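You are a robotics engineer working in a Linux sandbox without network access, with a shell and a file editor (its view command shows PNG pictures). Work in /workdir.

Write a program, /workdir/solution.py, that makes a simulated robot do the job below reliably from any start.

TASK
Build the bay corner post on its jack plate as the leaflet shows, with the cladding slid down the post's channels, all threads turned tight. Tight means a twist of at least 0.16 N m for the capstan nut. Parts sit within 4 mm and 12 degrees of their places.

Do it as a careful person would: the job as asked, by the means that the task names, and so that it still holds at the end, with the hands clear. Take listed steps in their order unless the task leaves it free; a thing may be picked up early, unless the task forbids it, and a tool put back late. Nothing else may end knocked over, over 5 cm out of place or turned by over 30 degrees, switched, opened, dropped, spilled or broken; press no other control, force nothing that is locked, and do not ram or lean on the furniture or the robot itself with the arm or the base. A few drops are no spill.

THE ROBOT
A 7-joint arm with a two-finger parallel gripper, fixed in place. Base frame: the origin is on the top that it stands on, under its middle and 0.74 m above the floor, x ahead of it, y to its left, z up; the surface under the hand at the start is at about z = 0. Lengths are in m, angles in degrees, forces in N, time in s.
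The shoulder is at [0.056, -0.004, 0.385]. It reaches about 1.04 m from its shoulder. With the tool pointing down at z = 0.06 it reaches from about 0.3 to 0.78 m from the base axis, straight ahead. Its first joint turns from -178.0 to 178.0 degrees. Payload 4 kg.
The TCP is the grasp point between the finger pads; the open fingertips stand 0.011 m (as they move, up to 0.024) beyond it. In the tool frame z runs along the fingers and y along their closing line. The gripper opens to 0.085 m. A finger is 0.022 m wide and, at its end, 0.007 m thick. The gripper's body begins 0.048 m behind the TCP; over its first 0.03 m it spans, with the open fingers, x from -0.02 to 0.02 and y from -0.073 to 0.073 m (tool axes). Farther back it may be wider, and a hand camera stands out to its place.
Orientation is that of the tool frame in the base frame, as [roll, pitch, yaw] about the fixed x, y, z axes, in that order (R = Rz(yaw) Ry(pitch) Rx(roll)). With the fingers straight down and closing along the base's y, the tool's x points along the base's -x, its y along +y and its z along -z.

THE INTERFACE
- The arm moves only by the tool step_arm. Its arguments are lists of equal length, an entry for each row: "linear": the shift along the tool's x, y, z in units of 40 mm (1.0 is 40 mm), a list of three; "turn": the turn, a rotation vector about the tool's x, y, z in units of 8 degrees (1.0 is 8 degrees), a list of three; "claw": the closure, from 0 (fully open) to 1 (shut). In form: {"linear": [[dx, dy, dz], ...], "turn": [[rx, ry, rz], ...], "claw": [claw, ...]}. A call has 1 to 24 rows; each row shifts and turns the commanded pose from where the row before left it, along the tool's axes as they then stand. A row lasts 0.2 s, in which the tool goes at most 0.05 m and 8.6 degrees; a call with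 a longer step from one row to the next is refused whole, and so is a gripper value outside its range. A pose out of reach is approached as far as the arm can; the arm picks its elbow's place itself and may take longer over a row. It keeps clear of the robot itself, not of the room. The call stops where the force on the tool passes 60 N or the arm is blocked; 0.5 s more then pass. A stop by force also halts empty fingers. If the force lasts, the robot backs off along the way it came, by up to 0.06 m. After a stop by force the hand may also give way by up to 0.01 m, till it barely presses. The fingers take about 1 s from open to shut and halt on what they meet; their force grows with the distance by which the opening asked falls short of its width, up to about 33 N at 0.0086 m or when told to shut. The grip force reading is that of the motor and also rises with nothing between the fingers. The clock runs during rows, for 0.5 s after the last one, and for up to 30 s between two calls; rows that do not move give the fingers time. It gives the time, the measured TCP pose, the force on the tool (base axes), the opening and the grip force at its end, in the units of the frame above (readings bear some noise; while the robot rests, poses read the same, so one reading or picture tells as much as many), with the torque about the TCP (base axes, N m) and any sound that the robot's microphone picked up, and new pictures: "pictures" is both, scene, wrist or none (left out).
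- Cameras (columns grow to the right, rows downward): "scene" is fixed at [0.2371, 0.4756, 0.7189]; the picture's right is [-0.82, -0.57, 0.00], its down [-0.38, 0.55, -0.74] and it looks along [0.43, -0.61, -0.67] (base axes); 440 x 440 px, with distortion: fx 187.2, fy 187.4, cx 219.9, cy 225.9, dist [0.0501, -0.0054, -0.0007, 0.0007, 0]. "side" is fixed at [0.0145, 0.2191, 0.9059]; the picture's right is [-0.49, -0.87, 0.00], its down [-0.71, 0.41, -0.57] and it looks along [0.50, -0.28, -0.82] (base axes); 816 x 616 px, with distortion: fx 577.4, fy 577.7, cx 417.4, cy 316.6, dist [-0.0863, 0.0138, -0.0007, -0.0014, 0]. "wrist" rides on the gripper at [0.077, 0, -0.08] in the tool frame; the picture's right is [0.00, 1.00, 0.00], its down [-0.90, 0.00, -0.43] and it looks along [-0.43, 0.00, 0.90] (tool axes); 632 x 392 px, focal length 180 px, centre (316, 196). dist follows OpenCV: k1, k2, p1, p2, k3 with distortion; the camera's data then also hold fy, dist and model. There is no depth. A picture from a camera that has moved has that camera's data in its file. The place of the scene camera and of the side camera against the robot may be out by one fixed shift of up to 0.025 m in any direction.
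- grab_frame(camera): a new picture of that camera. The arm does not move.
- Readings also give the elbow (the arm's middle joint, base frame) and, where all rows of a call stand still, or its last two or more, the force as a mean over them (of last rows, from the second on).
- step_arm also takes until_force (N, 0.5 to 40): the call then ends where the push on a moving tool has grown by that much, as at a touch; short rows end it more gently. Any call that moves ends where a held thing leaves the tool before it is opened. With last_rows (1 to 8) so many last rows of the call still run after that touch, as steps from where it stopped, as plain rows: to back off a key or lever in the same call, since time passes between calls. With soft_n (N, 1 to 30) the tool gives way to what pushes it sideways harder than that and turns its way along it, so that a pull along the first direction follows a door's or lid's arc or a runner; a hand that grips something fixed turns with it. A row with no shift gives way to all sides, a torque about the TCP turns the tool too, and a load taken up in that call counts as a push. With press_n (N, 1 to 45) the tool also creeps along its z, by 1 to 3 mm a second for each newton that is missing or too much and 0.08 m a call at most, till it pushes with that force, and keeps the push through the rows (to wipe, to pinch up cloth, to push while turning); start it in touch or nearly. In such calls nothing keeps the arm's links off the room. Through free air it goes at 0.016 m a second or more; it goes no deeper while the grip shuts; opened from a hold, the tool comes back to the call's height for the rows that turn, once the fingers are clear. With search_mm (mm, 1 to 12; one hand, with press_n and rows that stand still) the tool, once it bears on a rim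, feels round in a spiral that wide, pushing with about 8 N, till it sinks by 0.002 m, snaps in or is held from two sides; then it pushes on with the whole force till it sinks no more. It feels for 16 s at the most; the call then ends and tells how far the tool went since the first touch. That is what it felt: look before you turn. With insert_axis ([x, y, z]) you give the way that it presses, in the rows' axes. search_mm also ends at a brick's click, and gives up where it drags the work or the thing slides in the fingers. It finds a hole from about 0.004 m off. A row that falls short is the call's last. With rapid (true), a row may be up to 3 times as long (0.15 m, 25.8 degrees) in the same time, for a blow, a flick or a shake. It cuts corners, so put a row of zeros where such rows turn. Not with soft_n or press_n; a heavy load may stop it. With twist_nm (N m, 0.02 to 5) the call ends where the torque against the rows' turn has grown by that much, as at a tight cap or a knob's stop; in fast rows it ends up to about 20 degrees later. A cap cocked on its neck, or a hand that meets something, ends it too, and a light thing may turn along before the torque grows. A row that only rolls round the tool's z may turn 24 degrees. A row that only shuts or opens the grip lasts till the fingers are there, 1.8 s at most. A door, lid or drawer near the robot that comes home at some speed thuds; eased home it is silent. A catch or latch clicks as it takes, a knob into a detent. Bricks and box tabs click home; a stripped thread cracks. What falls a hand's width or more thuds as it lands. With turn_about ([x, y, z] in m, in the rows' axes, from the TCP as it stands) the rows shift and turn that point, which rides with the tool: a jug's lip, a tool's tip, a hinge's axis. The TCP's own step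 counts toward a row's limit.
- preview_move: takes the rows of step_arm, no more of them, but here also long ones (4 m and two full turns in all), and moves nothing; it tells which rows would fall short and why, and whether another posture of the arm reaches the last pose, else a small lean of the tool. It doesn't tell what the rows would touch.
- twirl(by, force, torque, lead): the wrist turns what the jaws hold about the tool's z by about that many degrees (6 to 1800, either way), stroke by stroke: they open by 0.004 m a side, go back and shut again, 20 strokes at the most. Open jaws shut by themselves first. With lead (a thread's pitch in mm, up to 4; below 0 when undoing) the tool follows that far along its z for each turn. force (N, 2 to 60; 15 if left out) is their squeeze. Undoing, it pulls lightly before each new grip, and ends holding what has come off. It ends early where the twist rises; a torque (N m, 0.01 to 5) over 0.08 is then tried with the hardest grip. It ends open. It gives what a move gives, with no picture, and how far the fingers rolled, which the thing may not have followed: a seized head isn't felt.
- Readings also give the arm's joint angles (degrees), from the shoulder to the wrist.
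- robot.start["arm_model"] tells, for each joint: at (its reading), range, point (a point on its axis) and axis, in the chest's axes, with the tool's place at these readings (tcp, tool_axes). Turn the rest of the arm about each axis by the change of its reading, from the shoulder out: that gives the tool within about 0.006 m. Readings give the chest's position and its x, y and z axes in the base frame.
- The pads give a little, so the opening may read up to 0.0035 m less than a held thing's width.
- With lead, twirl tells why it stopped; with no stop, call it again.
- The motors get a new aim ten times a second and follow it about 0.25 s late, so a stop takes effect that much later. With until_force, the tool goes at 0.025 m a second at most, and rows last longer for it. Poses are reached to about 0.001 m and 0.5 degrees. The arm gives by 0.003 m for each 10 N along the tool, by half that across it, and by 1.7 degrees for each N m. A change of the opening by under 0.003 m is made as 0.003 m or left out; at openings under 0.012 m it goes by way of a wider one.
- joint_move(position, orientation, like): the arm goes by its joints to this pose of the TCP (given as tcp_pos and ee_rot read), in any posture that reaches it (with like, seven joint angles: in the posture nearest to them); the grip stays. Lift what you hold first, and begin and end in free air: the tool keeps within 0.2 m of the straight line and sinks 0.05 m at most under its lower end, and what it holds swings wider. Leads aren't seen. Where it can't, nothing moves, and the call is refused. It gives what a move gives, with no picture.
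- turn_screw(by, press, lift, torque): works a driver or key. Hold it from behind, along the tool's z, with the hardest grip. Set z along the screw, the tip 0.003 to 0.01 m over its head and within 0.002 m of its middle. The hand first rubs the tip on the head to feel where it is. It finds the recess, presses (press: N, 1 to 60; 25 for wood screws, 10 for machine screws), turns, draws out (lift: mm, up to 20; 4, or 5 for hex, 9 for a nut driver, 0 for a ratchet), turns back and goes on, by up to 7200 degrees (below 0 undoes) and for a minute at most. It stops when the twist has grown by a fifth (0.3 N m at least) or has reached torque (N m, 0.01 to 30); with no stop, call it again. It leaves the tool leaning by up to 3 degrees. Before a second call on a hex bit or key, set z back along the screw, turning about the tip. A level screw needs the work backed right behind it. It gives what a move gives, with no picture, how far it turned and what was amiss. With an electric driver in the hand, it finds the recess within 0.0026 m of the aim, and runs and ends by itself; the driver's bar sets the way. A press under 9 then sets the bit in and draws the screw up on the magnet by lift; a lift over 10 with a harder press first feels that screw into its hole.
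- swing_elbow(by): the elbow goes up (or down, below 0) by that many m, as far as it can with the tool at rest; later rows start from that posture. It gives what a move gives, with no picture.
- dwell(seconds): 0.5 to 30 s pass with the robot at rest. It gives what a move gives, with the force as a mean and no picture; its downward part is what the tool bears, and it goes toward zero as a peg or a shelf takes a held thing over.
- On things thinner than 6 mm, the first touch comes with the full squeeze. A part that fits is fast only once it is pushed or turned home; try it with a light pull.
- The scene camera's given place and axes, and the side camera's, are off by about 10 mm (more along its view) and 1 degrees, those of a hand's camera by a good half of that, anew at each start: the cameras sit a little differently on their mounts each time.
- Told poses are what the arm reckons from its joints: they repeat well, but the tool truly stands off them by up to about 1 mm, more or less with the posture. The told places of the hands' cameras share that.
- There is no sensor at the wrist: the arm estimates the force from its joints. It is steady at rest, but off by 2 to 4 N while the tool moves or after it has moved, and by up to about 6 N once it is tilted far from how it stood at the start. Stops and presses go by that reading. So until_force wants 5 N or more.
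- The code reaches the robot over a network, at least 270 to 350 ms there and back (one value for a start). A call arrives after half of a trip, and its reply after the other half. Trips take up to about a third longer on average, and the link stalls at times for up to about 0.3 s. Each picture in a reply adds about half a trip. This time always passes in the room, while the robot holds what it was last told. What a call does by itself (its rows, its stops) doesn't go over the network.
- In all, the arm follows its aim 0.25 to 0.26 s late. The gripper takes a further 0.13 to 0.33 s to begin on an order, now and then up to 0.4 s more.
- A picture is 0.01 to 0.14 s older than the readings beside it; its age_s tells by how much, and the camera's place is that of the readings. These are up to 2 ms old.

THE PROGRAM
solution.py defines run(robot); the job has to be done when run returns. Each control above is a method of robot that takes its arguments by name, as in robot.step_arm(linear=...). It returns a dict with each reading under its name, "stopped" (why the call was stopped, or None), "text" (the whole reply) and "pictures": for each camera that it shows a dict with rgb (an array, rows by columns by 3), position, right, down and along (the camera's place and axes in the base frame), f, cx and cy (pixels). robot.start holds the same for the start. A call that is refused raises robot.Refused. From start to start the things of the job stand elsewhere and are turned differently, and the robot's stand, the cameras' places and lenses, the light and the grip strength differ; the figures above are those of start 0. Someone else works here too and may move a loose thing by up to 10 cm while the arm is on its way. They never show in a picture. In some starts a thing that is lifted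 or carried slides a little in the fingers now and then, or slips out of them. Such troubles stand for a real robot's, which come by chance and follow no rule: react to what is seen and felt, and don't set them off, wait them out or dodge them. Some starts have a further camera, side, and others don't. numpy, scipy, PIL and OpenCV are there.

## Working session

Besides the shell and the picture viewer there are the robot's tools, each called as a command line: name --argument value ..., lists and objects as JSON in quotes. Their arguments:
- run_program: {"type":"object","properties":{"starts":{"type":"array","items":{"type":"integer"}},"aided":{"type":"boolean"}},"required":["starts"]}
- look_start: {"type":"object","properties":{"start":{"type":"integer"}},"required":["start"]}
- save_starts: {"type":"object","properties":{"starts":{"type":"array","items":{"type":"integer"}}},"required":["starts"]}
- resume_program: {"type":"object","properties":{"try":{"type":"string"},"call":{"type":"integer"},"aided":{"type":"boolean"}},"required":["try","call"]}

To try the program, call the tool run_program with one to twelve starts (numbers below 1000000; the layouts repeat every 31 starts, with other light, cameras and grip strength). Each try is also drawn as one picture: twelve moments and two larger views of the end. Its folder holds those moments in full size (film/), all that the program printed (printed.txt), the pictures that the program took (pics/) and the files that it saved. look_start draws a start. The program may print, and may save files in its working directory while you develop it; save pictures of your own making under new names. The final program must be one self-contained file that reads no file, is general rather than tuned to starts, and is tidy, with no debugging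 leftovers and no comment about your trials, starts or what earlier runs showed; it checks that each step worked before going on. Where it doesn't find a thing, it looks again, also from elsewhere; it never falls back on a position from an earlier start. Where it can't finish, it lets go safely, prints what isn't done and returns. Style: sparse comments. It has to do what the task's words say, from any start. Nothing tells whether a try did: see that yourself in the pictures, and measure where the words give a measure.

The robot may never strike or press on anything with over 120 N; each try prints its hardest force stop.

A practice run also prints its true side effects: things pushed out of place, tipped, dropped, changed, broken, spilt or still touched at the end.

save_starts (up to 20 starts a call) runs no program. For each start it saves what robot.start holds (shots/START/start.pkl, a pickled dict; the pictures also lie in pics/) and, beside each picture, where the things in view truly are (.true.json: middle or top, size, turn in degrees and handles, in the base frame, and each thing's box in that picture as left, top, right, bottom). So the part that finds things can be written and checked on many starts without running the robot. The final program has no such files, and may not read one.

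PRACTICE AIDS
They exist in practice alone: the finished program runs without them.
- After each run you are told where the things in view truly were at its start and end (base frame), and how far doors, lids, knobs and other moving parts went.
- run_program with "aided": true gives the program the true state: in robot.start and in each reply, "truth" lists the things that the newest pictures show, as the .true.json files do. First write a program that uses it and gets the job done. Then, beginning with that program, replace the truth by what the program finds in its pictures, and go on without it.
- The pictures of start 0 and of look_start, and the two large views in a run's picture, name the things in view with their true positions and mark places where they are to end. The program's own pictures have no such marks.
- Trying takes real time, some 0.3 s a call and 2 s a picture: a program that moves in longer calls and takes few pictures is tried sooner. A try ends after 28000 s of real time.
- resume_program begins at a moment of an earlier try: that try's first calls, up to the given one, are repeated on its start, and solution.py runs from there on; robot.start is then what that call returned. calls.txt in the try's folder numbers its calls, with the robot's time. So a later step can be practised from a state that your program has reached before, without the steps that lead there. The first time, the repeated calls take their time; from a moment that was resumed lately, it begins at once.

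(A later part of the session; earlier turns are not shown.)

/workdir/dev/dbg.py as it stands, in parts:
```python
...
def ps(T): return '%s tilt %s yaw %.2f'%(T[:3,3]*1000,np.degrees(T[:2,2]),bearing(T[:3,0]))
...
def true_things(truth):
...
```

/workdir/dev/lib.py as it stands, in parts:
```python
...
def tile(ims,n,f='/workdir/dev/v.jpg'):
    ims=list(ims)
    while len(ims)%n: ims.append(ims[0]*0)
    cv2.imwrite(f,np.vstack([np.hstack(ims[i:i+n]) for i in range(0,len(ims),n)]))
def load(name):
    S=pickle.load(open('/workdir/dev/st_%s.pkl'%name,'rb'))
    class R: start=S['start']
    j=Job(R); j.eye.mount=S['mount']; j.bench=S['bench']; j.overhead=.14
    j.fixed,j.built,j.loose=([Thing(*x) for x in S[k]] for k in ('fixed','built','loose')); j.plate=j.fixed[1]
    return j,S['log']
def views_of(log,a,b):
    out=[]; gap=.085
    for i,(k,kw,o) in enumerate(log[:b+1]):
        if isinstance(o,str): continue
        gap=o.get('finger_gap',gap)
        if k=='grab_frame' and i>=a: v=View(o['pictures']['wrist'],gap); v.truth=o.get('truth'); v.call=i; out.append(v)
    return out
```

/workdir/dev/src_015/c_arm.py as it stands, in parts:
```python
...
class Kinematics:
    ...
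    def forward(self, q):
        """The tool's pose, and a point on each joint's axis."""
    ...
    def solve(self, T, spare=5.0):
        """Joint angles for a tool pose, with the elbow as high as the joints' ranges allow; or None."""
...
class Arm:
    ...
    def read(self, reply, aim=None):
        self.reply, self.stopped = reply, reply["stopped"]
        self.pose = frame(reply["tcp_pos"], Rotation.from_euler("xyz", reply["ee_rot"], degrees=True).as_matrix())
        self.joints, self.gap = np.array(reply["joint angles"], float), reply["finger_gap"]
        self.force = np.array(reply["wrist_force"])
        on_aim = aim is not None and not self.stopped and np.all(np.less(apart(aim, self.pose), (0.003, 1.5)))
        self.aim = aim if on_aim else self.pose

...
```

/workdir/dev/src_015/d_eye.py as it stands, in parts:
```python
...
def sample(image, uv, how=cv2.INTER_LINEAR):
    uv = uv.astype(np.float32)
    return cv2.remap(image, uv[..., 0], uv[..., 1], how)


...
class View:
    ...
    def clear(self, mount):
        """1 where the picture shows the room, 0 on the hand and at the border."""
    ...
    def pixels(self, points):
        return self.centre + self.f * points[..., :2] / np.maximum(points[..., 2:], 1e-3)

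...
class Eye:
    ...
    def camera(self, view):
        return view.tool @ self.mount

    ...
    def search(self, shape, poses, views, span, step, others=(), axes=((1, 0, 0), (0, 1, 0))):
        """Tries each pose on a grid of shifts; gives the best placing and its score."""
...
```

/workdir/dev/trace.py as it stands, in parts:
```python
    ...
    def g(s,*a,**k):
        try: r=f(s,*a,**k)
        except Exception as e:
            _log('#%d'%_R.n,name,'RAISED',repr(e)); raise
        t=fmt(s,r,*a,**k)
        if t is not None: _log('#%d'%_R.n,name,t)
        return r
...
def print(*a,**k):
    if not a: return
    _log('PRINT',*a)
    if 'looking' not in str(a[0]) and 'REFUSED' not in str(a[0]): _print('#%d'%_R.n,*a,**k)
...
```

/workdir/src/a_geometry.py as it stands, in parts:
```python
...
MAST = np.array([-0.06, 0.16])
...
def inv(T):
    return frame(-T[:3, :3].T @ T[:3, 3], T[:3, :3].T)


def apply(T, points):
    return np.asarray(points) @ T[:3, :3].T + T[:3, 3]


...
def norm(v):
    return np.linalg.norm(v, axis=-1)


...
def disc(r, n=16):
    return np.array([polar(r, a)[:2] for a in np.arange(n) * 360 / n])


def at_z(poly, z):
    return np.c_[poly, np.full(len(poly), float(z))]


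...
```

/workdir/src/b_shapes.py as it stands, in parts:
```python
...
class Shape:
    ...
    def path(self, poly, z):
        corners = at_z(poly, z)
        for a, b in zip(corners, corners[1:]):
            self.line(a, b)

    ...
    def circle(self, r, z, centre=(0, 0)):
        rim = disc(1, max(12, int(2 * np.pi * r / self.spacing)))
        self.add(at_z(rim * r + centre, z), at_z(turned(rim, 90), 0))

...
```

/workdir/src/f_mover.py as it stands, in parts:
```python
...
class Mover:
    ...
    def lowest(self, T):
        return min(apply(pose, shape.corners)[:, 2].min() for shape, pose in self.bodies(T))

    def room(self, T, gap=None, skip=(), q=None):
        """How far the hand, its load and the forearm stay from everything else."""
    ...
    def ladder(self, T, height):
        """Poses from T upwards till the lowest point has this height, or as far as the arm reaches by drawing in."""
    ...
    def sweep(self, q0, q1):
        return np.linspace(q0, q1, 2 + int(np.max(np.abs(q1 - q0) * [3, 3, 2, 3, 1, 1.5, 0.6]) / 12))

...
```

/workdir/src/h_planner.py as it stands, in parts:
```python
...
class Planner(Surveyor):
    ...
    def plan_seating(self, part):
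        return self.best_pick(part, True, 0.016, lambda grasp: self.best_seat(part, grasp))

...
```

run_program --starts '[3,14,19,23,26,27,30,9]' --aided true

```text
start 3: the program ran to its end; ended at 1375 s after 444 calls; force stops 0; side effects: none; picture: runs/023_start3/film.png
truly, at the start (base frame, m): thrust washer middle [0.38, 0.066, 0.004], turned -4.0 degrees; post foot middle [0.381, 0.335, 0.015], turned 79.0 degrees; corner post middle [0.374, 0.594, 0.055], turned -83.0 degrees; frame adaptor middle [0.453, 0.081, 0.055], turned -93.0 degrees; frame adaptor middle [0.447, -0.129, 0.055], turned -121.0 degrees; corner cover middle [0.125, 0.424, 0.055], turned -79.0 degrees; post head middle [0.327, -0.127, 0.02], turned 92.0 degrees; capstan nut middle [0.175, -0.092, 0.009], turned 28.0 degrees; jack plate middle [0.31, 0.2, 0.03], turned -90.0 degrees; leaflet middle [0.625, 0.22, 0.133], turned -88.0 degrees
truly, at the end (base frame, m): thrust washer middle [0.31, 0.201, 0.036], turned 52.0 degrees; post foot middle [0.309, 0.2, 0.055], turned 0.0 degrees; corner post middle [0.309, 0.2, 0.101], turned 180.0 degrees; frame adaptor middle [0.308, 0.168, 0.101], turned -90.0 degrees; frame adaptor middle [0.34, 0.2, 0.101], turned 0.0 degrees; corner cover middle [0.303, 0.205, 0.101], turned 90.0 degrees; post head middle [0.308, 0.2, 0.158], turned 179.0 degrees; capstan nut middle [0.31, 0.2, 0.023], turned -29.0 degrees; jack plate middle [0.31, 0.2, 0.03], turned -91.0 degrees; leaflet middle [0.626, 0.22, 0.133], turned -88.0 degrees
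#442 The post is built.

start 14: the program ran to its end; ended at 726 s after 242 calls; force stops 0; side effects: none; picture: runs/023_start14/film.png
truly, at the start (base frame, m): thrust washer middle [0.661, -0.309, 0.004], turned -151.0 degrees; post foot middle [0.397, -0.125, 0.015], turned 91.0 degrees; corner post middle [0.521, -0.086, 0.055], turned 175.0 degrees; frame adaptor middle [0.789, -0.338, 0.055], turned 142.0 degrees; frame adaptor middle [0.699, -0.237, 0.055], turned -35.0 degrees; corner cover middle [0.676, -0.129, 0.055], turned -129.0 degrees; post head middle [0.49, -0.416, 0.02], turned -133.0 degrees; capstan nut middle [0.454, -0.27, 0.009], turned 138.0 degrees
truly, at the end (base frame, m): thrust washer middle [0.573, -0.205, 0.036], turned -82.0 degrees; post foot middle [0.573, -0.205, 0.055], turned 136.0 degrees; corner post middle [0.573, -0.206, 0.101], turned 136.0 degrees; frame adaptor middle [0.595, -0.228, 0.101], turned -44.0 degrees; frame adaptor middle [0.594, -0.183, 0.101], turned 46.0 degrees; corner cover middle [0.565, -0.206, 0.101], turned 136.0 degrees; post head middle [0.573, -0.206, 0.158], turned -134.0 degrees; capstan nut middle [0.573, -0.205, 0.023], turned -151.0 degrees; jack plate middle [0.573, -0.205, 0.03], turned -46.0 degrees; leaflet middle [0.726, 0.11, 0.133], turned -38.0 degrees
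#240 The post is built.

start 19: the program ran to its end; ended at 1101 s after 384 calls; force stops 0; side effects: none; picture: runs/023_start19/film.png
truly, at the start (base frame, m): thrust washer middle [0.497, 0.167, 0.004], turned 51.0 degrees; post foot middle [0.18, 0.175, 0.015], turned -45.0 degrees; corner post middle [0.191, 0.504, 0.055], turned 5.0 degrees; frame adaptor middle [0.48, 0.366, 0.055], turned 115.0 degrees; frame adaptor middle [0.633, 0.304, 0.055], turned -160.0 degrees; corner cover middle [0.316, 0.294, 0.055], turned -27.0 degrees; post head middle [0.699, 0.115, 0.02], turned -31.0 degrees; capstan nut middle [0.886, 0.34, 0.009], turned 106.0 degrees; jack plate middle [0.45, 0.26, 0.03], turned 0.0 degrees; leaflet middle [0.527, 0.579, 0.133], turned -13.0 degrees
truly, at the end (base frame, m): thrust washer middle [0.451, 0.26, 0.036], turned -9.0 degrees; post foot middle [0.45, 0.26, 0.055], turned -88.0 degrees; corner post middle [0.451, 0.261, 0.101], turned -88.0 degrees; frame adaptor middle [0.451, 0.293, 0.101], turned 92.0 degrees; frame adaptor middle [0.483, 0.262, 0.101], turned 2.0 degrees; corner cover middle [0.446, 0.256, 0.101], turned -178.0 degrees; post head middle [0.452, 0.262, 0.158], turned 2.0 degrees; capstan nut middle [0.45, 0.26, 0.023], turned 139.0 degrees; jack plate middle [0.45, 0.26, 0.03], turned -1.0 degrees; leaflet middle [0.527, 0.579, 0.133], turned -13.0 degrees
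#382 The post is built.

start 23: the program ran to its end; ended at 711 s after 263 calls; force stops 0; side effects: none; picture: runs/023_start23/film.png
truly, at the start (base frame, m): thrust washer middle [0.364, 0.302, 0.004], turned -70.0 degrees; post foot middle [0.303, 0.138, 0.015], turned -8.0 degrees; corner post middle [0.396, 0.048, 0.055], turned 170.0 degrees; frame adaptor middle [0.406, 0.35, 0.055], turned 16.0 degrees; frame adaptor middle [0.638, 0.493, 0.055], turned 152.0 degrees; corner cover middle [0.209, 0.213, 0.055], turned 122.0 degrees; post head middle [0.577, 0.392, 0.02], turned -53.0 degrees; capstan nut middle [0.479, 0.287, 0.009], turned 141.0 degrees; jack plate middle [0.417, 0.219, 0.03], turned 45.0 degrees
truly, at the end (base frame, m): thrust washer middle [0.418, 0.22, 0.036], turned -37.0 degrees; post foot middle [0.418, 0.219, 0.055], turned 44.0 degrees; corner post middle [0.418, 0.219, 0.101], turned -136.0 degrees; frame adaptor middle [0.397, 0.242, 0.101], turned 134.0 degrees; frame adaptor middle [0.442, 0.24, 0.101], turned 44.0 degrees; corner cover middle [0.419, 0.211, 0.101], turned -136.0 degrees; post head middle [0.419, 0.219, 0.158], turned -46.0 degrees; capstan nut middle [0.417, 0.219, 0.023], turned 163.0 degrees; jack plate middle [0.417, 0.219, 0.03], turned 44.0 degrees; leaflet middle [0.215, 0.515, 0.133], turned 48.0 degrees
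#261 The post is built.

start 26: the program ran to its end; ended at 617 s after 210 calls; force stops 0; side effects: none; picture: runs/023_start26/film.png
truly, at the start (base frame, m): thrust washer middle [0.462, 0.473, 0.004], turned 70.0 degrees; post foot middle [0.132, 0.316, 0.015], turned 63.0 degrees; corner post middle [0.364, 0.182, 0.055], turned 108.0 degrees; frame adaptor middle [0.657, 0.334, 0.055], turned -125.0 degrees; frame adaptor middle [0.588, 0.229, 0.055], turned -165.0 degrees; corner cover middle [0.335, 0.455, 0.055], turned -31.0 degrees; post head middle [0.801, 0.347, 0.02], turned 154.0 degrees; capstan nut middle [0.519, 0.341, 0.009], turned -89.0 degrees; leaflet middle [0.417, 0.641, 0.133], turned -6.0 degrees; jack plate middle [0.4, 0.31, 0.03], turned 0.0 degrees
truly, at the end (base frame, m): thrust washer middle [0.4, 0.31, 0.036], turned 67.0 degrees; post foot middle [0.4, 0.31, 0.055], turned 0.0 degrees; corner post middle [0.4, 0.311, 0.101], turned 90.0 degrees; frame adaptor middle [0.4, 0.342, 0.101], turned 90.0 degrees; frame adaptor middle [0.432, 0.311, 0.101], turned 0.0 degrees; corner cover middle [0.395, 0.305, 0.101], turned -180.0 degrees; post head middle [0.4, 0.311, 0.158], turned 180.0 degrees; capstan nut middle [0.4, 0.31, 0.023], turned -90.0 degrees; jack plate middle [0.4, 0.31, 0.03], turned -1.0 degrees; leaflet middle [0.417, 0.641, 0.133], turned -6.0 degrees
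#208 The post is built.

start 27: the program ran to its end; ended at 1645 s after 513 calls; force stops 0; side effects: none; picture: runs/023_start27/film.png
truly, at the start (base frame, m): thrust washer middle [0.426, 0.3, 0.004], turned 47.0 degrees; post foot middle [0.234, 0.277, 0.015], turned -103.0 degrees; corner post middle [0.318, 0.015, 0.055], turned 52.0 degrees; frame adaptor middle [0.514, 0.507, 0.055], turned 166.0 degrees; frame adaptor middle [0.619, 0.221, 0.055], turned 103.0 degrees; corner cover middle [0.194, 0.162, 0.055], turned 48.0 degrees; post head middle [0.605, 0.604, 0.02], turned -143.0 degrees; capstan nut middle [0.303, 0.107, 0.009], turned -56.0 degrees; leaflet middle [0.172, 0.505, 0.133], turned 38.0 degrees; jack plate middle [0.346, 0.219, 0.03], turned 45.0 degrees
truly, at the end (base frame, m): thrust washer middle [0.346, 0.22, 0.036], turned 36.0 degrees; post foot middle [0.346, 0.22, 0.055], turned -136.0 degrees; corner post middle [0.346, 0.22, 0.101], turned 134.0 degrees; frame adaptor middle [0.369, 0.241, 0.101], turned 44.0 degrees; frame adaptor middle [0.323, 0.242, 0.101], turned 134.0 degrees; corner cover middle [0.346, 0.213, 0.101], turned -136.0 degrees; post head middle [0.345, 0.22, 0.158], turned -136.0 degrees; capstan nut middle [0.346, 0.219, 0.023], turned -85.0 degrees; jack plate middle [0.346, 0.219, 0.03], turned 44.0 degrees; leaflet middle [0.172, 0.505, 0.133], turned 38.0 degrees
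#511 The post is built.

start 30: the program ran to its end; ended at 668 s after 181 calls; force stops 0; side effects: none; picture: runs/023_start30/film.png
truly, at the start (base frame, m): thrust washer middle [0.465, 0.37, 0.004], turned -92.0 degrees; post foot middle [0.129, 0.307, 0.015], turned 90.0 degrees; corner post middle [0.163, 0.425, 0.055], turned 132.0 degrees; frame adaptor middle [0.57, 0.416, 0.055], turned 73.0 degrees; frame adaptor middle [0.534, 0.304, 0.055], turned 1.0 degrees; corner cover middle [-0.02, 0.268, 0.055], turned 172.0 degrees; post head middle [0.738, 0.298, 0.02], turned -2.0 degrees; capstan nut middle [0.33, 0.485, 0.009], turned 107.0 degrees; leaflet middle [0.199, 0.655, 0.133], turned 6.0 degrees; jack plate middle [0.3, 0.31, 0.03], turned 0.0 degrees
truly, at the end (base frame, m): thrust washer middle [0.3, 0.311, 0.036], turned -77.0 degrees; post foot middle [0.3, 0.31, 0.055], turned 180.0 degrees; corner post middle [0.299, 0.311, 0.101], turned 180.0 degrees; frame adaptor middle [0.57, 0.416, 0.055], turned 73.0 degrees; frame adaptor middle [0.534, 0.304, 0.055], turned 1.0 degrees; corner cover middle [-0.02, 0.268, 0.055], turned 172.0 degrees; post head middle [0.738, 0.298, 0.02], turned -2.0 degrees; capstan nut middle [0.3, 0.31, 0.023], turned 106.0 degrees; jack plate middle [0.3, 0.31, 0.03], turned -1.0 degrees; leaflet middle [0.199, 0.655, 0.133], turned 6.0 degrees
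#179 Stopped: there is no free way for the arm. Not fitted: cover, adaptor, adaptor, head

start 9: the program ran to its end; ended at 1138 s after 439 calls; force stops 0; side effects: none; picture: runs/023_start9/film.png
truly, at the start (base frame, m): thrust washer middle [0.541, -0.094, 0.004], turned -64.0 degrees; post foot middle [0.684, 0.075, 0.015], turned -56.0 degrees; corner post middle [0.887, 0.284, 0.055], turned -144.0 degrees; frame adaptor middle [0.378, 0.085, 0.055], turned 152.0 degrees; frame adaptor middle [0.51, 0.069, 0.055], turned -51.0 degrees; corner cover middle [0.644, 0.388, 0.055], turned -30.0 degrees; post head middle [0.368, -0.141, 0.02], turned 157.0 degrees; capstan nut middle [0.391, -0.017, 0.009], turned -145.0 degrees
truly, at the end (base frame, m): thrust washer middle [0.609, 0.17, 0.036], turned -34.0 degrees; post foot middle [0.609, 0.17, 0.055], turned -44.0 degrees; corner post middle [0.609, 0.17, 0.101], turned -134.0 degrees; frame adaptor middle [0.632, 0.149, 0.101], turned -44.0 degrees; frame adaptor middle [0.587, 0.147, 0.101], turned -134.0 degrees; corner cover middle [0.609, 0.178, 0.101], turned 136.0 degrees; post head middle [0.61, 0.17, 0.158], turned -134.0 degrees; capstan nut middle [0.608, 0.17, 0.023], turned -119.0 degrees; jack plate middle [0.608, 0.17, 0.03], turned -136.0 degrees; leaflet middle [0.861, -0.048, 0.133], turned -135.0 degrees
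#437 The post is built.
```

```bash
cd /workdir; tail -25 runs/023_start30/dbg.txt; cat dev/state.py; cat dev/lib.py | head -60
```

```text
#139 fit    washer q0.44 s0.77 d [0.06 0.37 0.13] [-0.06 -0.01 -0.  ]
#139 look_back washer [ 0.79  1.37 32.13] tilt [-0.01  0.06] yaw 179.95 ERR [0.2 0.2 0.1] tilt 0/0
#139 plan_seating foot lean 0 w 33 play 16 goal 90
#147 pick foot t 607 z 32.1 F [1.2, -0.7, 0.5] gap 32.9 stop 
#151    grip foot [0.31 0.67 0.67 0.67 0.67] d [-1.38 -0.17  9.2 ] [-0.58  0.37 -0.11] ERR [-0.7 -1.5 -0.9] tilt 1/0
#151 fit    plate q0.71 s0.79 d [-0.16 -0.37 -0.  ] [-0.    0.   -0.11]
#153    grip foot [0.72 0.72 0.72 0.72 0.72] d [-0.04 -0.04  0.09] [-0.01  0.02 -0.06] ERR [-0.6 -1.7 -1.5] tilt 0/1
#153 fit    plate q0.78 s0.81 d [-0.1   0.18  0.15] [-0.01  0.    0.03]
#155 lower   8 t 624 z 79.1 F [-1.0, -1.8, 0.7] gap 32.9 stop stopped in row 6: the force on part z 38.7
#155 insert foot True [-0.11 -1.14 38.66] tilt [0.08 0.03] yaw 89.90
#159 fit    foot q0.50 s0.68 d [0.22 0.58 0.39] [-0.76 -0.39 -0.01]
#159 look_back foot [ 0.2  -0.75 39.06] tilt [-0.3   0.79] yaw 89.89 ERR [-0.4 -0.8 -0.9] tilt 1/0
#159 plan_seating post lean 0 w 54 play 16 goal 90
#167 pick post t 644 z 99.8 F [-1.3, -0.9, 0.5] gap 54.0 stop 
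#171    grip post [0.66 0.66 0.66 0.66 0.66] d [-0.04  0.19  0.04] [ 0.06 -0.05 -0.13] ERR [-0.5 -0.9  0.3] tilt 0/0
#171 fit    foot q0.69 s0.63 d [-0.05  1.54 -0.24] [-0.  0. -0.]
#173    grip post [0.69 0.69 0.69 0.69 0.69] d [ 0.09  0.04 -0.04] [-0.04  0.04  0.01] ERR [-0.3 -0.5  0.4] tilt 0/0
#173 fit    foot q0.67 s0.66 d [-0.04  1.88 -0.26] [-0.   -0.   -0.29]
#175 lower   8 t 659 z 145.7 F [0.2, -1.3, -0.6] gap 54.0 stop stopped in row 7: the force on part z 46.1
#175 insert post True [-0.68  0.07 46.11] tilt [0.13 0.07] yaw 89.80
#178 fit    post q0.71 s0.65 d [-0.16  0.13  0.13] [-0.04  0.16 -0.01]
#178 look_back post [-0.99  0.17 46.24] tilt [0.29 0.12] yaw 89.80 ERR [-0.3 -0.9  0.2] tilt 0/0
#178 plan_seating cover lean 20 w 64 play 16 goal 180
#179 pick RAISED Trouble('there is no free way for the arm')
PRINT Stopped: there is no free way for the arm. Not fitted: cover, adaptor, adaptor, head
"python3 state.py RUN CALL -> st_RUN_CALL.pkl"
import sys,pickle
from replay import replay
run,stop=sys.argv[1],int(sys.argv[2])
ns,j,log=replay(run,stop)
pk=lambda L:[(t.kind,t.pose) for t in L]
pickle.dump(dict(mount=j.eye.mount,bench=j.bench,fixed=pk(j.fixed),built=pk(j.built),loose=pk(j.loose),start=log[0][2],log=log[:stop+130]),open('/workdir/dev/st_%s_%d.pkl'%(run,stop),'wb'))
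import glob,sys
for f in sorted(glob.glob('/workdir/src/[a-z]_*.py'))+['/workdir/dev/dbg.py']:
    exec(compile(open(f).read(),f,'exec'))
def overlay(eye,things,v,k=4,r=85,gamma=.7,c=None):
    uvs=[]
    for t in things:
        s=Sight(v,eye.camera(v),t.shape,t.pose,[o for o in things if o is not t]); uvs.append(v.pixels(apply(inv(eye.camera(v))@t.pose,s.points)))
    if c is None: c=(uvs[0].max(0)+uvs[0].min(0))/2 if len(uvs[0]) else np.array([316,196])
    c=np.clip(np.array(c).astype(int),r,[632-r,392-r])
    im=(255*(v.rgb[c[1]-r:c[1]+r,c[0]-r:c[0]+r,::-1]/255)**gamma).astype(np.uint8)
    im=cv2.resize(im,None,fx=k,fy=k,interpolation=cv2.INTER_CUBIC).copy()
    for uv,col in zip(uvs,[(0,255,0),(255,0,255),(255,255,0),(0,128,255)]*5):
        for p in (uv-c+r+.5)*k-.5: cv2.circle(im,tuple(np.round(p).astype(int).tolist()),1,col,-1)
    return im
def tile(ims,n,f='/workdir/dev/v.jpg'):
    ims=list(ims)
    while len(ims)%n: ims.append(ims[0]*0)
    cv2.imwrite(f,np.vstack([np.hstack(ims[i:i+n]) for i in range(0,len(ims),n)]))
def load(name):
    S=pickle.load(open('/workdir/dev/st_%s.pkl'%name,'rb'))
    class R: start=S['start']
    j=Job(R); j.eye.mount=S['mount']; j.bench=S['bench']; j.overhead=.14
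    j.fixed,j.built,j.loose=([Thing(*x) for x in S[k]] for k in ('fixed','built','loose')); j.plate=j.fixed[1]
    return j,S['log']
def views_of(log,a,b):
    out=[]; gap=.085
    for i,(k,kw,o) in enumerate(log[:b+1]):
        if isinstance(o,str): continue
        gap=o.get('finger_gap',gap)
        if k=='grab_frame' and i>=a: v=View(o['pictures']['wrist'],gap); v.truth=o.get('truth'); v.call=i; out.append(v)
    return out
```

View /workdir/runs/023_start30/film.png

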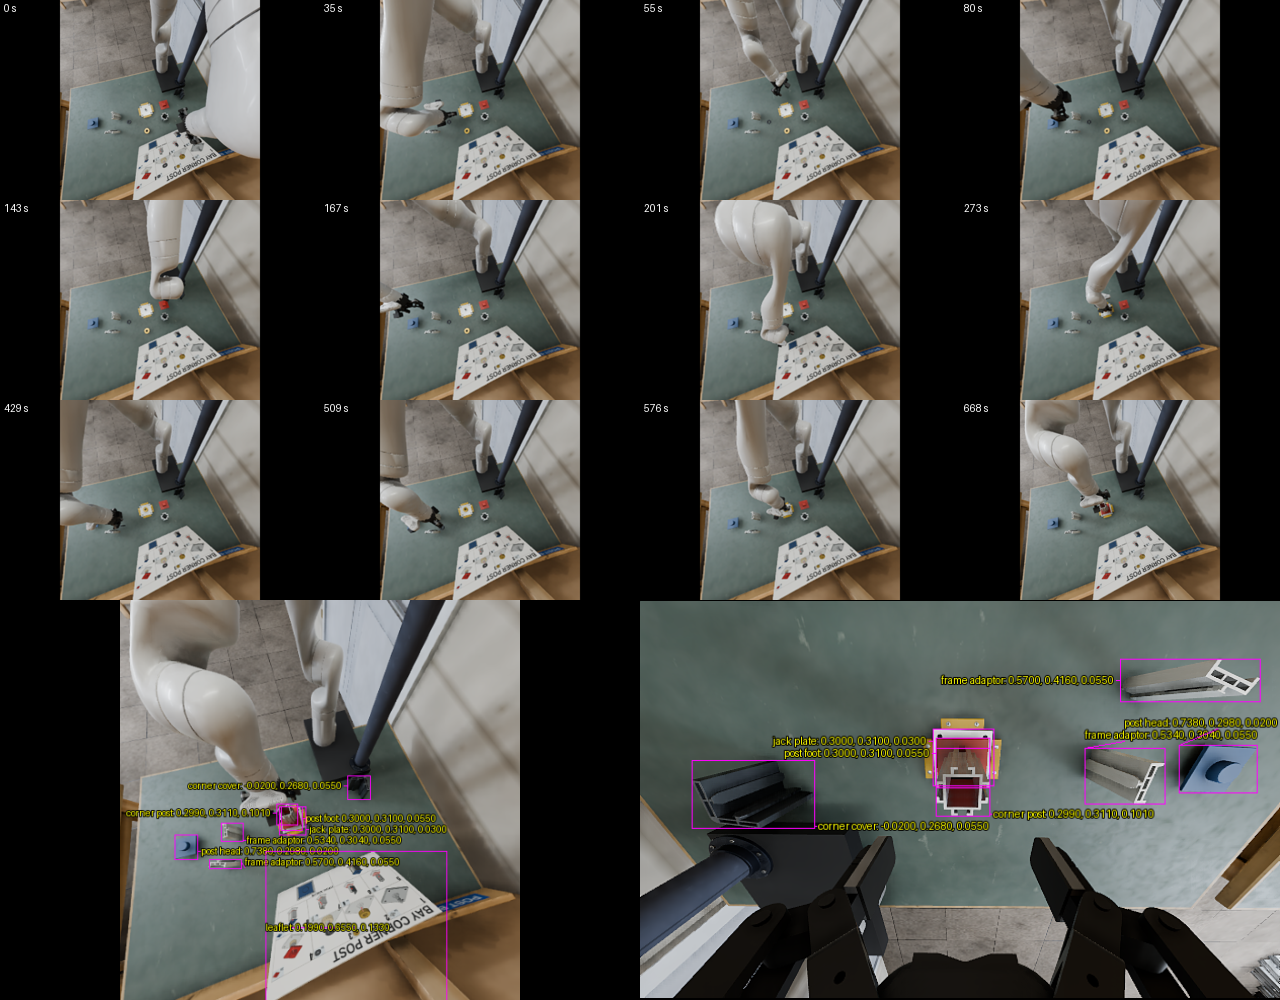

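```bash
cd /workdir/dev; cat replay.py; time python3 state.py 023_start30 178; cat > t35.py <<'EOF'
from lib import *
j,log=load('023_start30_178')
j.arm.read(log[178][2])
p=[t for t in j.loose if t.kind=='cover'][0]
print(ps(p.pose))
pl=j.plan_seating(p); pose,g,play,goal=pl
T=pose@g.pose; print(ps(T), j.kin.solve(T))
j.arm.gap=g.width+play
top=j.ladder(T,.145)[-1]
for h in .14+np.arange(.005,.3,.03):
    up,down=j.ladder(j.arm.aim,h),j.ladder(top,h)
    s,e=j.kin.solve(up[-1]),j.kin.solve(down[-1])
    print(round(h,3),s,e,down[-1][:3,3])
    print('   ',np.array([[j.lowest(j.kin.forward(q)[0]),j.room(j.kin.forward(q)[0],q=q)] for q in j.sweep(s,e)[1:]]).min(0)*1000, j.room(down[-1],q=e), np.argmin([j.room(j.kin.forward(q)[0],q=q) for q in j.sweep(s,e)[1:]]), len(j.sweep(s,e)))
EOF
python3 t35.py
```

```text
import pickle,sys,io,contextlib,os
class Halt(BaseException): pass
class Replay:
    class Refused(Exception): pass
    def __init__(s,log,stop): s.log=log; s.start=log[0][2]; s.i=0; s.stop=stop
    def __getattr__(s,k):
        def f(**kw):
            s.i+=1
            if s.i>s.stop or s.i>=len(s.log): raise Halt
            name,_,o=s.log[s.i]
            if name!=k: print('DIVERGED at',s.i,name,k,file=sys.stderr); raise Halt
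            if isinstance(o,str): raise s.Refused(o)
            return o
        return f
def replay(run,stop=10**9,src=None,quiet=True):
    "runs the try's own program against its log; gives the namespace, the job and the log"
    d='/workdir/runs/'+run
    log=pickle.load(open(d+'/log.pkl','rb'))
    ns={}; exec(compile(open(src or d+'/solution.py').read(),'sol','exec'),ns)
    ns['Spy'].save=lambda s:None; os.makedirs('/tmp/rp',exist_ok=True); os.chdir('/tmp/rp')
    jobs=[]; init=ns['Job'].__init__
    def hook(s,*a): jobs.append(s); init(s,*a)
    ns['Job'].__init__=hook
    with contextlib.redirect_stdout(io.StringIO() if quiet else sys.stdout):
        try: ns['run'](Replay(log,stop))
        except Halt: pass
        except Exception as e:
            import traceback; traceback.print_exc()
    return ns,jobs[0],log
real	1m8.779s
user	1m17.202s
sys	0m0.931s
Traceback (most recent call last):
  File "/workdir/dev/t35.py", line 3, in <module>
    j.arm.read(log[178][2])
    ~~~~~~~~~~^^^^^^^^^^^^^
  File "/workdir/src/c_arm.py", line 59, in read
    self.pose = frame(reply["tcp_pos"], Rotation.from_euler("xyz", reply["ee_rot"], degrees=True).as_matrix())
                      ~~~~~^^^^^^^^^^^
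KeyError: 'tcp_pos'
```

```bash
cd /workdir/dev; sed -i 's/log\[178\]\[2\]/log[177][2] if "tcp_pos" in log[177][2] else log[176][2]/' t35.py; python3 t35.py
```

```text
[-14.27 272.62   0.06] tilt [ 0.25 -0.06] yaw 171.48
[-23.33 244.53 100.94] tilt [ -3.13 -19.32] yaw 81.58 [ 92.12  42.61 -11.86 124.45   1.55  32.27 -22.14]
0.145 [ 52.59  29.62  -0.   114.7    0.38  35.64  37.1 ] [ 90.15  33.37 -14.39 123.28   0.4   42.73 -22.34] [-0.02  0.24  0.16]
    [144.84   1.58] 0.0044240635395293715 9 11
0.175 [ 52.59  29.31  -0.   114.56   0.37  36.08  37.11] [ 78.25  31.42 -30.66 122.01   8.73  48.87 -32.84] [-0.02  0.24  0.19]
    [162.96  -1.09] 0.0044240635395293715 6 8
0.205 [ 52.59  25.84  -0.   112.75   0.33  41.37  37.16] [ 75.51  27.71 -33.91 120.3    7.2   54.42 -32.26] [-0.02  0.24  0.22]
    [192.61  -1.85] 0.0044240635395293715 5 7
0.235 [ 52.59  22.68  -0.   110.54   0.3   46.74  37.2 ] [ 72.32  24.39 -37.6  118.18   5.89  60.05 -31.88] [-0.02  0.24  0.25]
    [222.01  -2.7 ] 0.0044240635395293715 6 8
0.265 [ 52.59  19.87  -0.   107.95   0.28  52.14  37.24] [ 68.69  21.49 -41.72 115.67   4.77  65.71 -31.67] [-0.02  0.24  0.28]
    [251.44  -3.62] 0.0044240635395293715 6 8
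0.295 [ 52.59  17.42  -0.   104.99   0.26  57.55  37.27] [ 64.68  19.01 -46.18 112.78   3.79  71.35 -31.59] [-0.02  0.24  0.31]
    [280.91  -4.6 ] 0.0044240635395293715 7 9
0.325 [ 52.59  15.34   0.   101.68   0.25  62.94  37.3 ] [ 60.45  16.96 -50.85 109.54   2.94  76.94 -31.62] [-0.02  0.24  0.34]
    [310.15  -5.61] 0.0044240635395293715 8 10
0.355 [52.59 13.63  0.   98.01  0.24 68.32 37.32] [ 48.03  20.05 -69.25 105.96   6.62  83.02 -38.96] [-0.02  0.24  0.37]
    [332.11  -8.77] 0.0044240635395293715 11 13
0.385 [52.59 12.29 -0.   93.99  0.23 73.68 37.35] [ 44.9   18.76 -72.98 102.04   5.57  88.37 -38.93] [-0.02  0.24  0.4 ]
    [361.25  -9.54] 0.0044240635395293715 12 14
0.415 [52.59 11.33  0.   89.59  0.22 79.03 37.37] [ 42.46  17.69 -75.99  97.79   4.64  93.67 -39.  ] [-0.02  0.24  0.43]
    [390.8  -10.15] 0.0044240635395293715 12 14
```

```bash
cd /workdir/dev; cat > t36.py <<'EOF'
from lib import *
j,log=load('023_start30_178')
V=views_of(log,0,178)
ims=[]
sc=[]
for v in V:
    c=j.eye.camera(v); pts=np.array([[*MAST,z] for z in np.linspace(0,.4,9)])
    uv=v.pixels(apply(inv(c),pts))[None]; ok=(sample(v.clear(j.eye.mount),uv)[0]>.9)&(apply(inv(c),pts)[:,2]>0)
    sc.append(ok.sum()/norm(c[:2,3]-MAST))
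for i in np.argsort(sc)[::-1][:4]:
    v=V[i]; c=j.eye.camera(v)
    im=cv2.resize((255*(v.rgb[...,::-1]/255)**.6).astype(np.uint8),None,fx=1.25,fy=1.25)
    for z in np.arange(0,.5,.05):
        for r,col in ((.06,(0,255,0)),(.03,(0,0,255))):
            P=apply(inv(c),at_z(disc(r,40)+MAST,z))
            for p in v.pixels(P[P[:,2]>.02]): cv2.circle(im,tuple((p*1.25).round().astype(int).tolist()),1,col,-1)
    ims.append(im)
tile(ims,2)
EOF
python3 t36.py
```

```text
(no output)
```

View /workdir/dev/v.jpg

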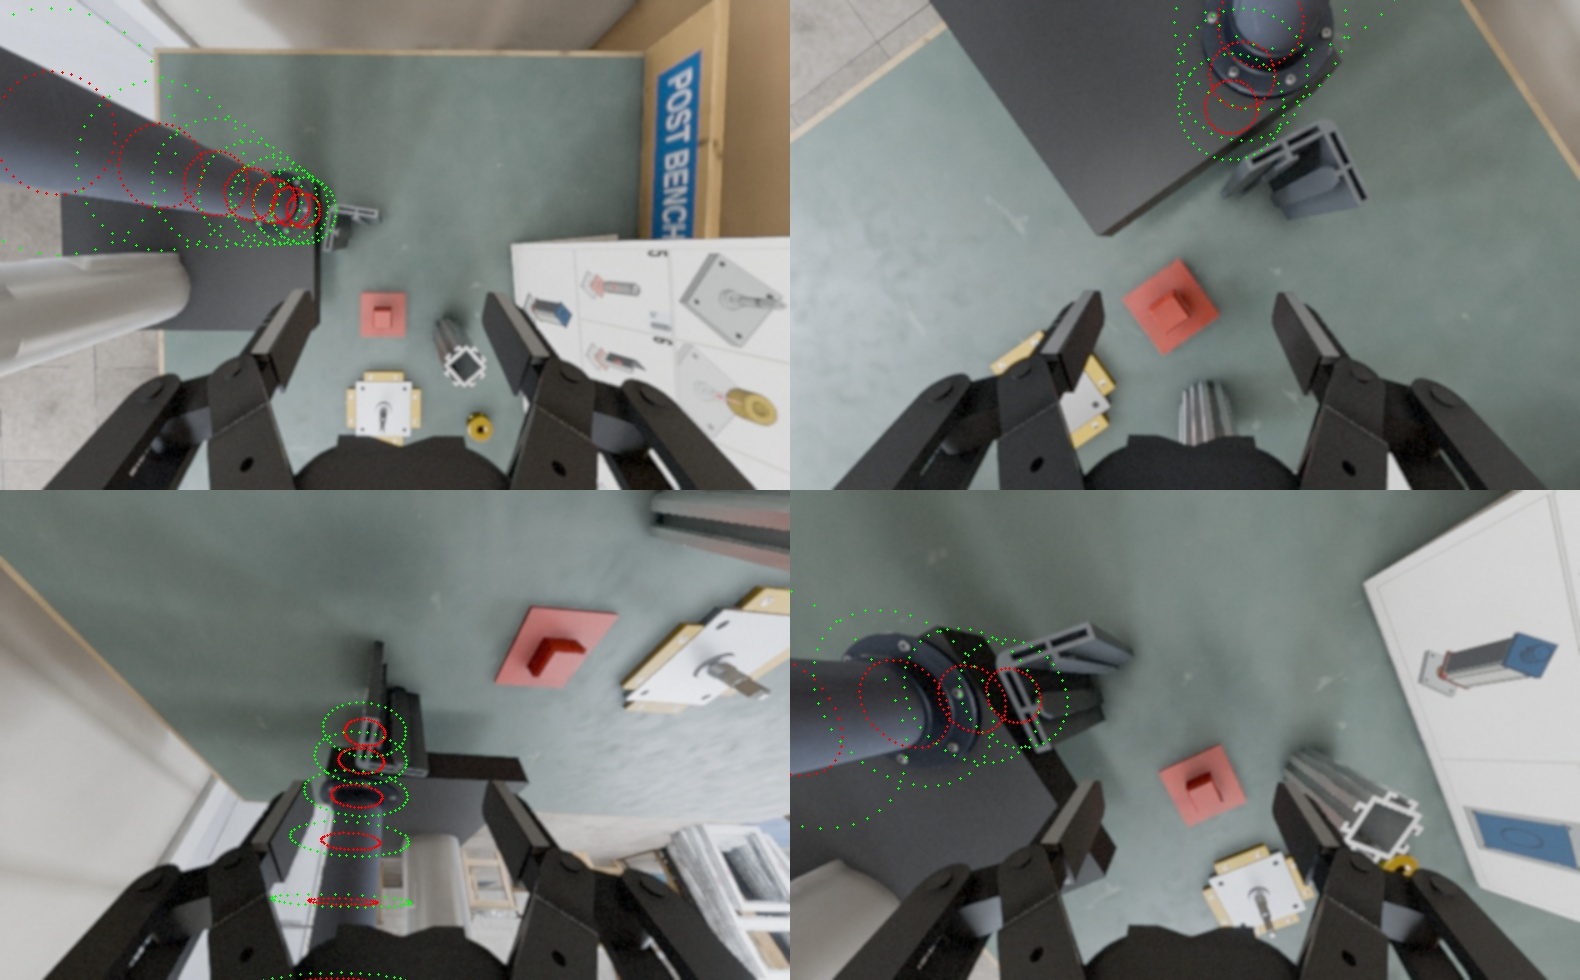

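```bash
cd /workdir/dev; ls ../runs/023_start30 ../runs | head -100 | tr '\n' ' '; cat > t36.py <<'EOF'
from lib import *
ims=[]
for run in ['023_start3','023_start19','023_start26','023_start27','023_start23','023_start9']:
    log=pickle.load(open('../runs/%s/log.pkl'%run,'rb'))
    V=views_of(log,0,90); eye=Eye(); sc=[]
    for v in V:
        c=eye.camera(v); pts=np.array([[*MAST,z] for z in np.linspace(0.1,.4,9)])
        uv=v.pixels(apply(inv(c),pts))[None]; ok=(sample(v.clear(eye.mount),uv)[0]>.9)&(apply(inv(c),pts)[:,2]>0)
        sc.append(ok.sum()/norm(c[:2,3]-MAST))
    v=V[np.argmax(sc)]; c=eye.camera(v)
    im=(255*(v.rgb[...,::-1]/255)**.6).astype(np.uint8).copy()
    for z,r in [(.11,.055)]+[(z,.036) for z in np.arange(0.15,.6,.05)]:
            P=apply(inv(c),at_z(disc(r,30)+MAST,z))
            for p in v.pixels(P[P[:,2]>.02]): cv2.circle(im,tuple(p.round().astype(int).tolist()),1,(0,255,0),-1)
    ims.append(im); del log,V
tile(ims,2)
EOF
python3 t36.py
```

```text
../runs: 002_start1 004_start3 005_start3 006_start3 007_start16 008_start16 009_start16 010_start24 010_start25 011_start25 012_start0 012_start1 012_start10 012_start11 012_start2 012_start3 012_start4 012_start5 012_start6 012_start7 012_start8 012_start9 013_start12 013_start13 013_start14 013_start15 013_start17 013_start18 013_start19 013_start20 013_start21 013_start22 013_start28 013_start29 014_start0 014_start16 014_start24 014_start25 015_start0 015_start1 015_start10 015_start11 015_start2 015_start3 015_start4 015_start5 015_start6 015_start7 015_start8 015_start9 016_start0 016_start12 016_start13 016_start14 016_start15 016_start17 016_start18 016_start3 017_start19 017_start20 017_start21 017_start22 018_start4 019_start4 020_start4 021_start4 022_start4 022_start9 023_start14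 023_start19 023_start23 023_start26 023_start27 023_start3 023_start30 023_start9  ../runs/023_start30: calls.txt dbg.txt film film.png log.pkl pics printed.txt solution.py 
```

View /workdir/dev/v.jpg

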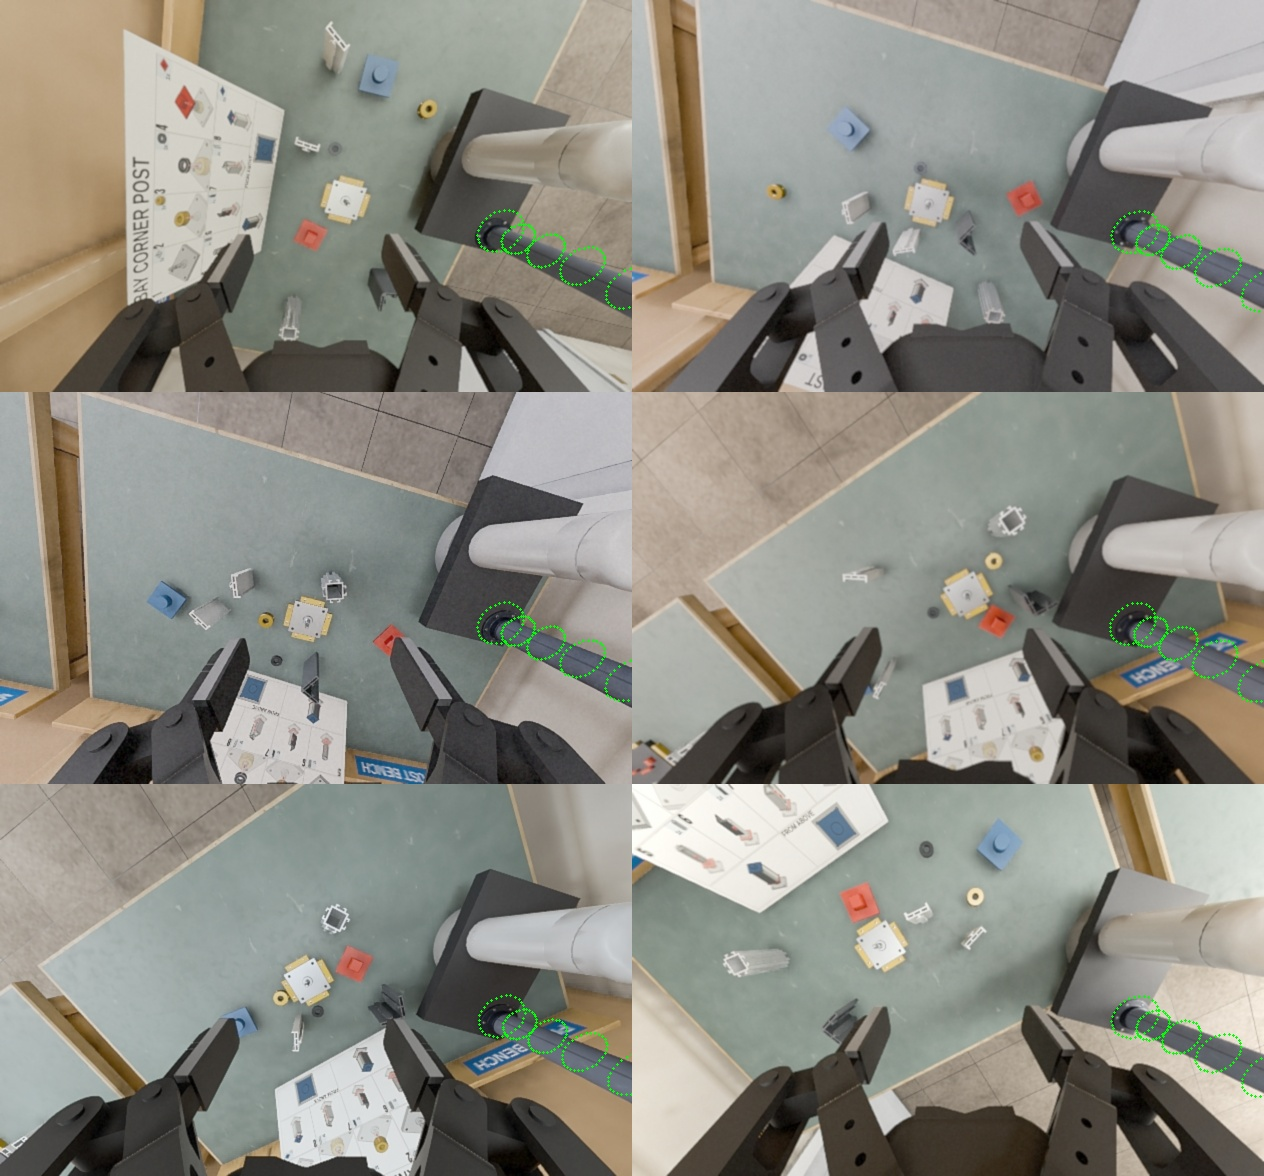

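```bash
cd /workdir/dev; cat > mklay.py <<'EOF'
from lib import *
import os,re
lay=pickle.load(open('lay.pkl','rb')); out={}
for d in sorted(glob.glob('../runs/*')):
    s=int(re.search(r'start(\d+)',d).group(1))%31
    if s in out or not os.path.exists(d+'/log.pkl'): continue
    try: log=pickle.load(open(d+'/log.pkl','rb'))
    except Exception as e: continue
    th=[]
    for k,kw,o in log[:60]:
        if isinstance(o,str): continue
        for t in true_things(o.get('truth') or []):
            same=[u for u in th if u.kind==t.kind]
            if len(same)<(2 if t.kind=='adaptor' else 1) and all(norm(u.middle-t.middle)>.02 for u in same): th.append(t)
    if len(th)==10: out[s]=[(t.kind,t.pose) for t in th]
    del log
for s in lay:
    if s not in out and len(lay[s])==10: out[s]=lay[s]
print(sorted(out)); pickle.dump(out,open('lay2.pkl','wb'))
EOF
time python3 mklay.py; grep -n "leaflet" dbg.py | head
```

```text
20:NAMES={'jack plate':'plate','capstan nut':'nut','thrust washer':'washer','post foot':'foot','corner post':'post','corner cover':'cover','frame adaptor':'adaptor','post head':'head','leaflet':'leaflet'}Traceback (most recent call last):
  File "/workdir/dev/mklay.py", line 10, in <module>
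    for k,kw,o in log[:60]:
        ^^^^^^
ValueError: too many values to unpack (expected 3)

real	0m0.432s
user	0m0.568s
sys	0m0.039s
```

```bash
cd /workdir/dev; sed -i 's/    th=\[\]/    th=[]\n    if len(log[0])!=3 or len(log[-1])!=3: continue/' mklay.py; sed -i 's/for k,kw,o in log\[:60\]:/for *_,o in log[:60]:/' mklay.py; time python3 mklay.py
```

```text
[0, 1, 2, 3, 4, 5, 6, 7, 8, 9, 10, 11, 12, 13, 14, 15, 16, 17, 18, 19, 20, 21, 22, 23, 24, 25, 26, 27, 28, 29, 30]
real	0m1.835s
user	0m0.809s
sys	0m0.805s
```

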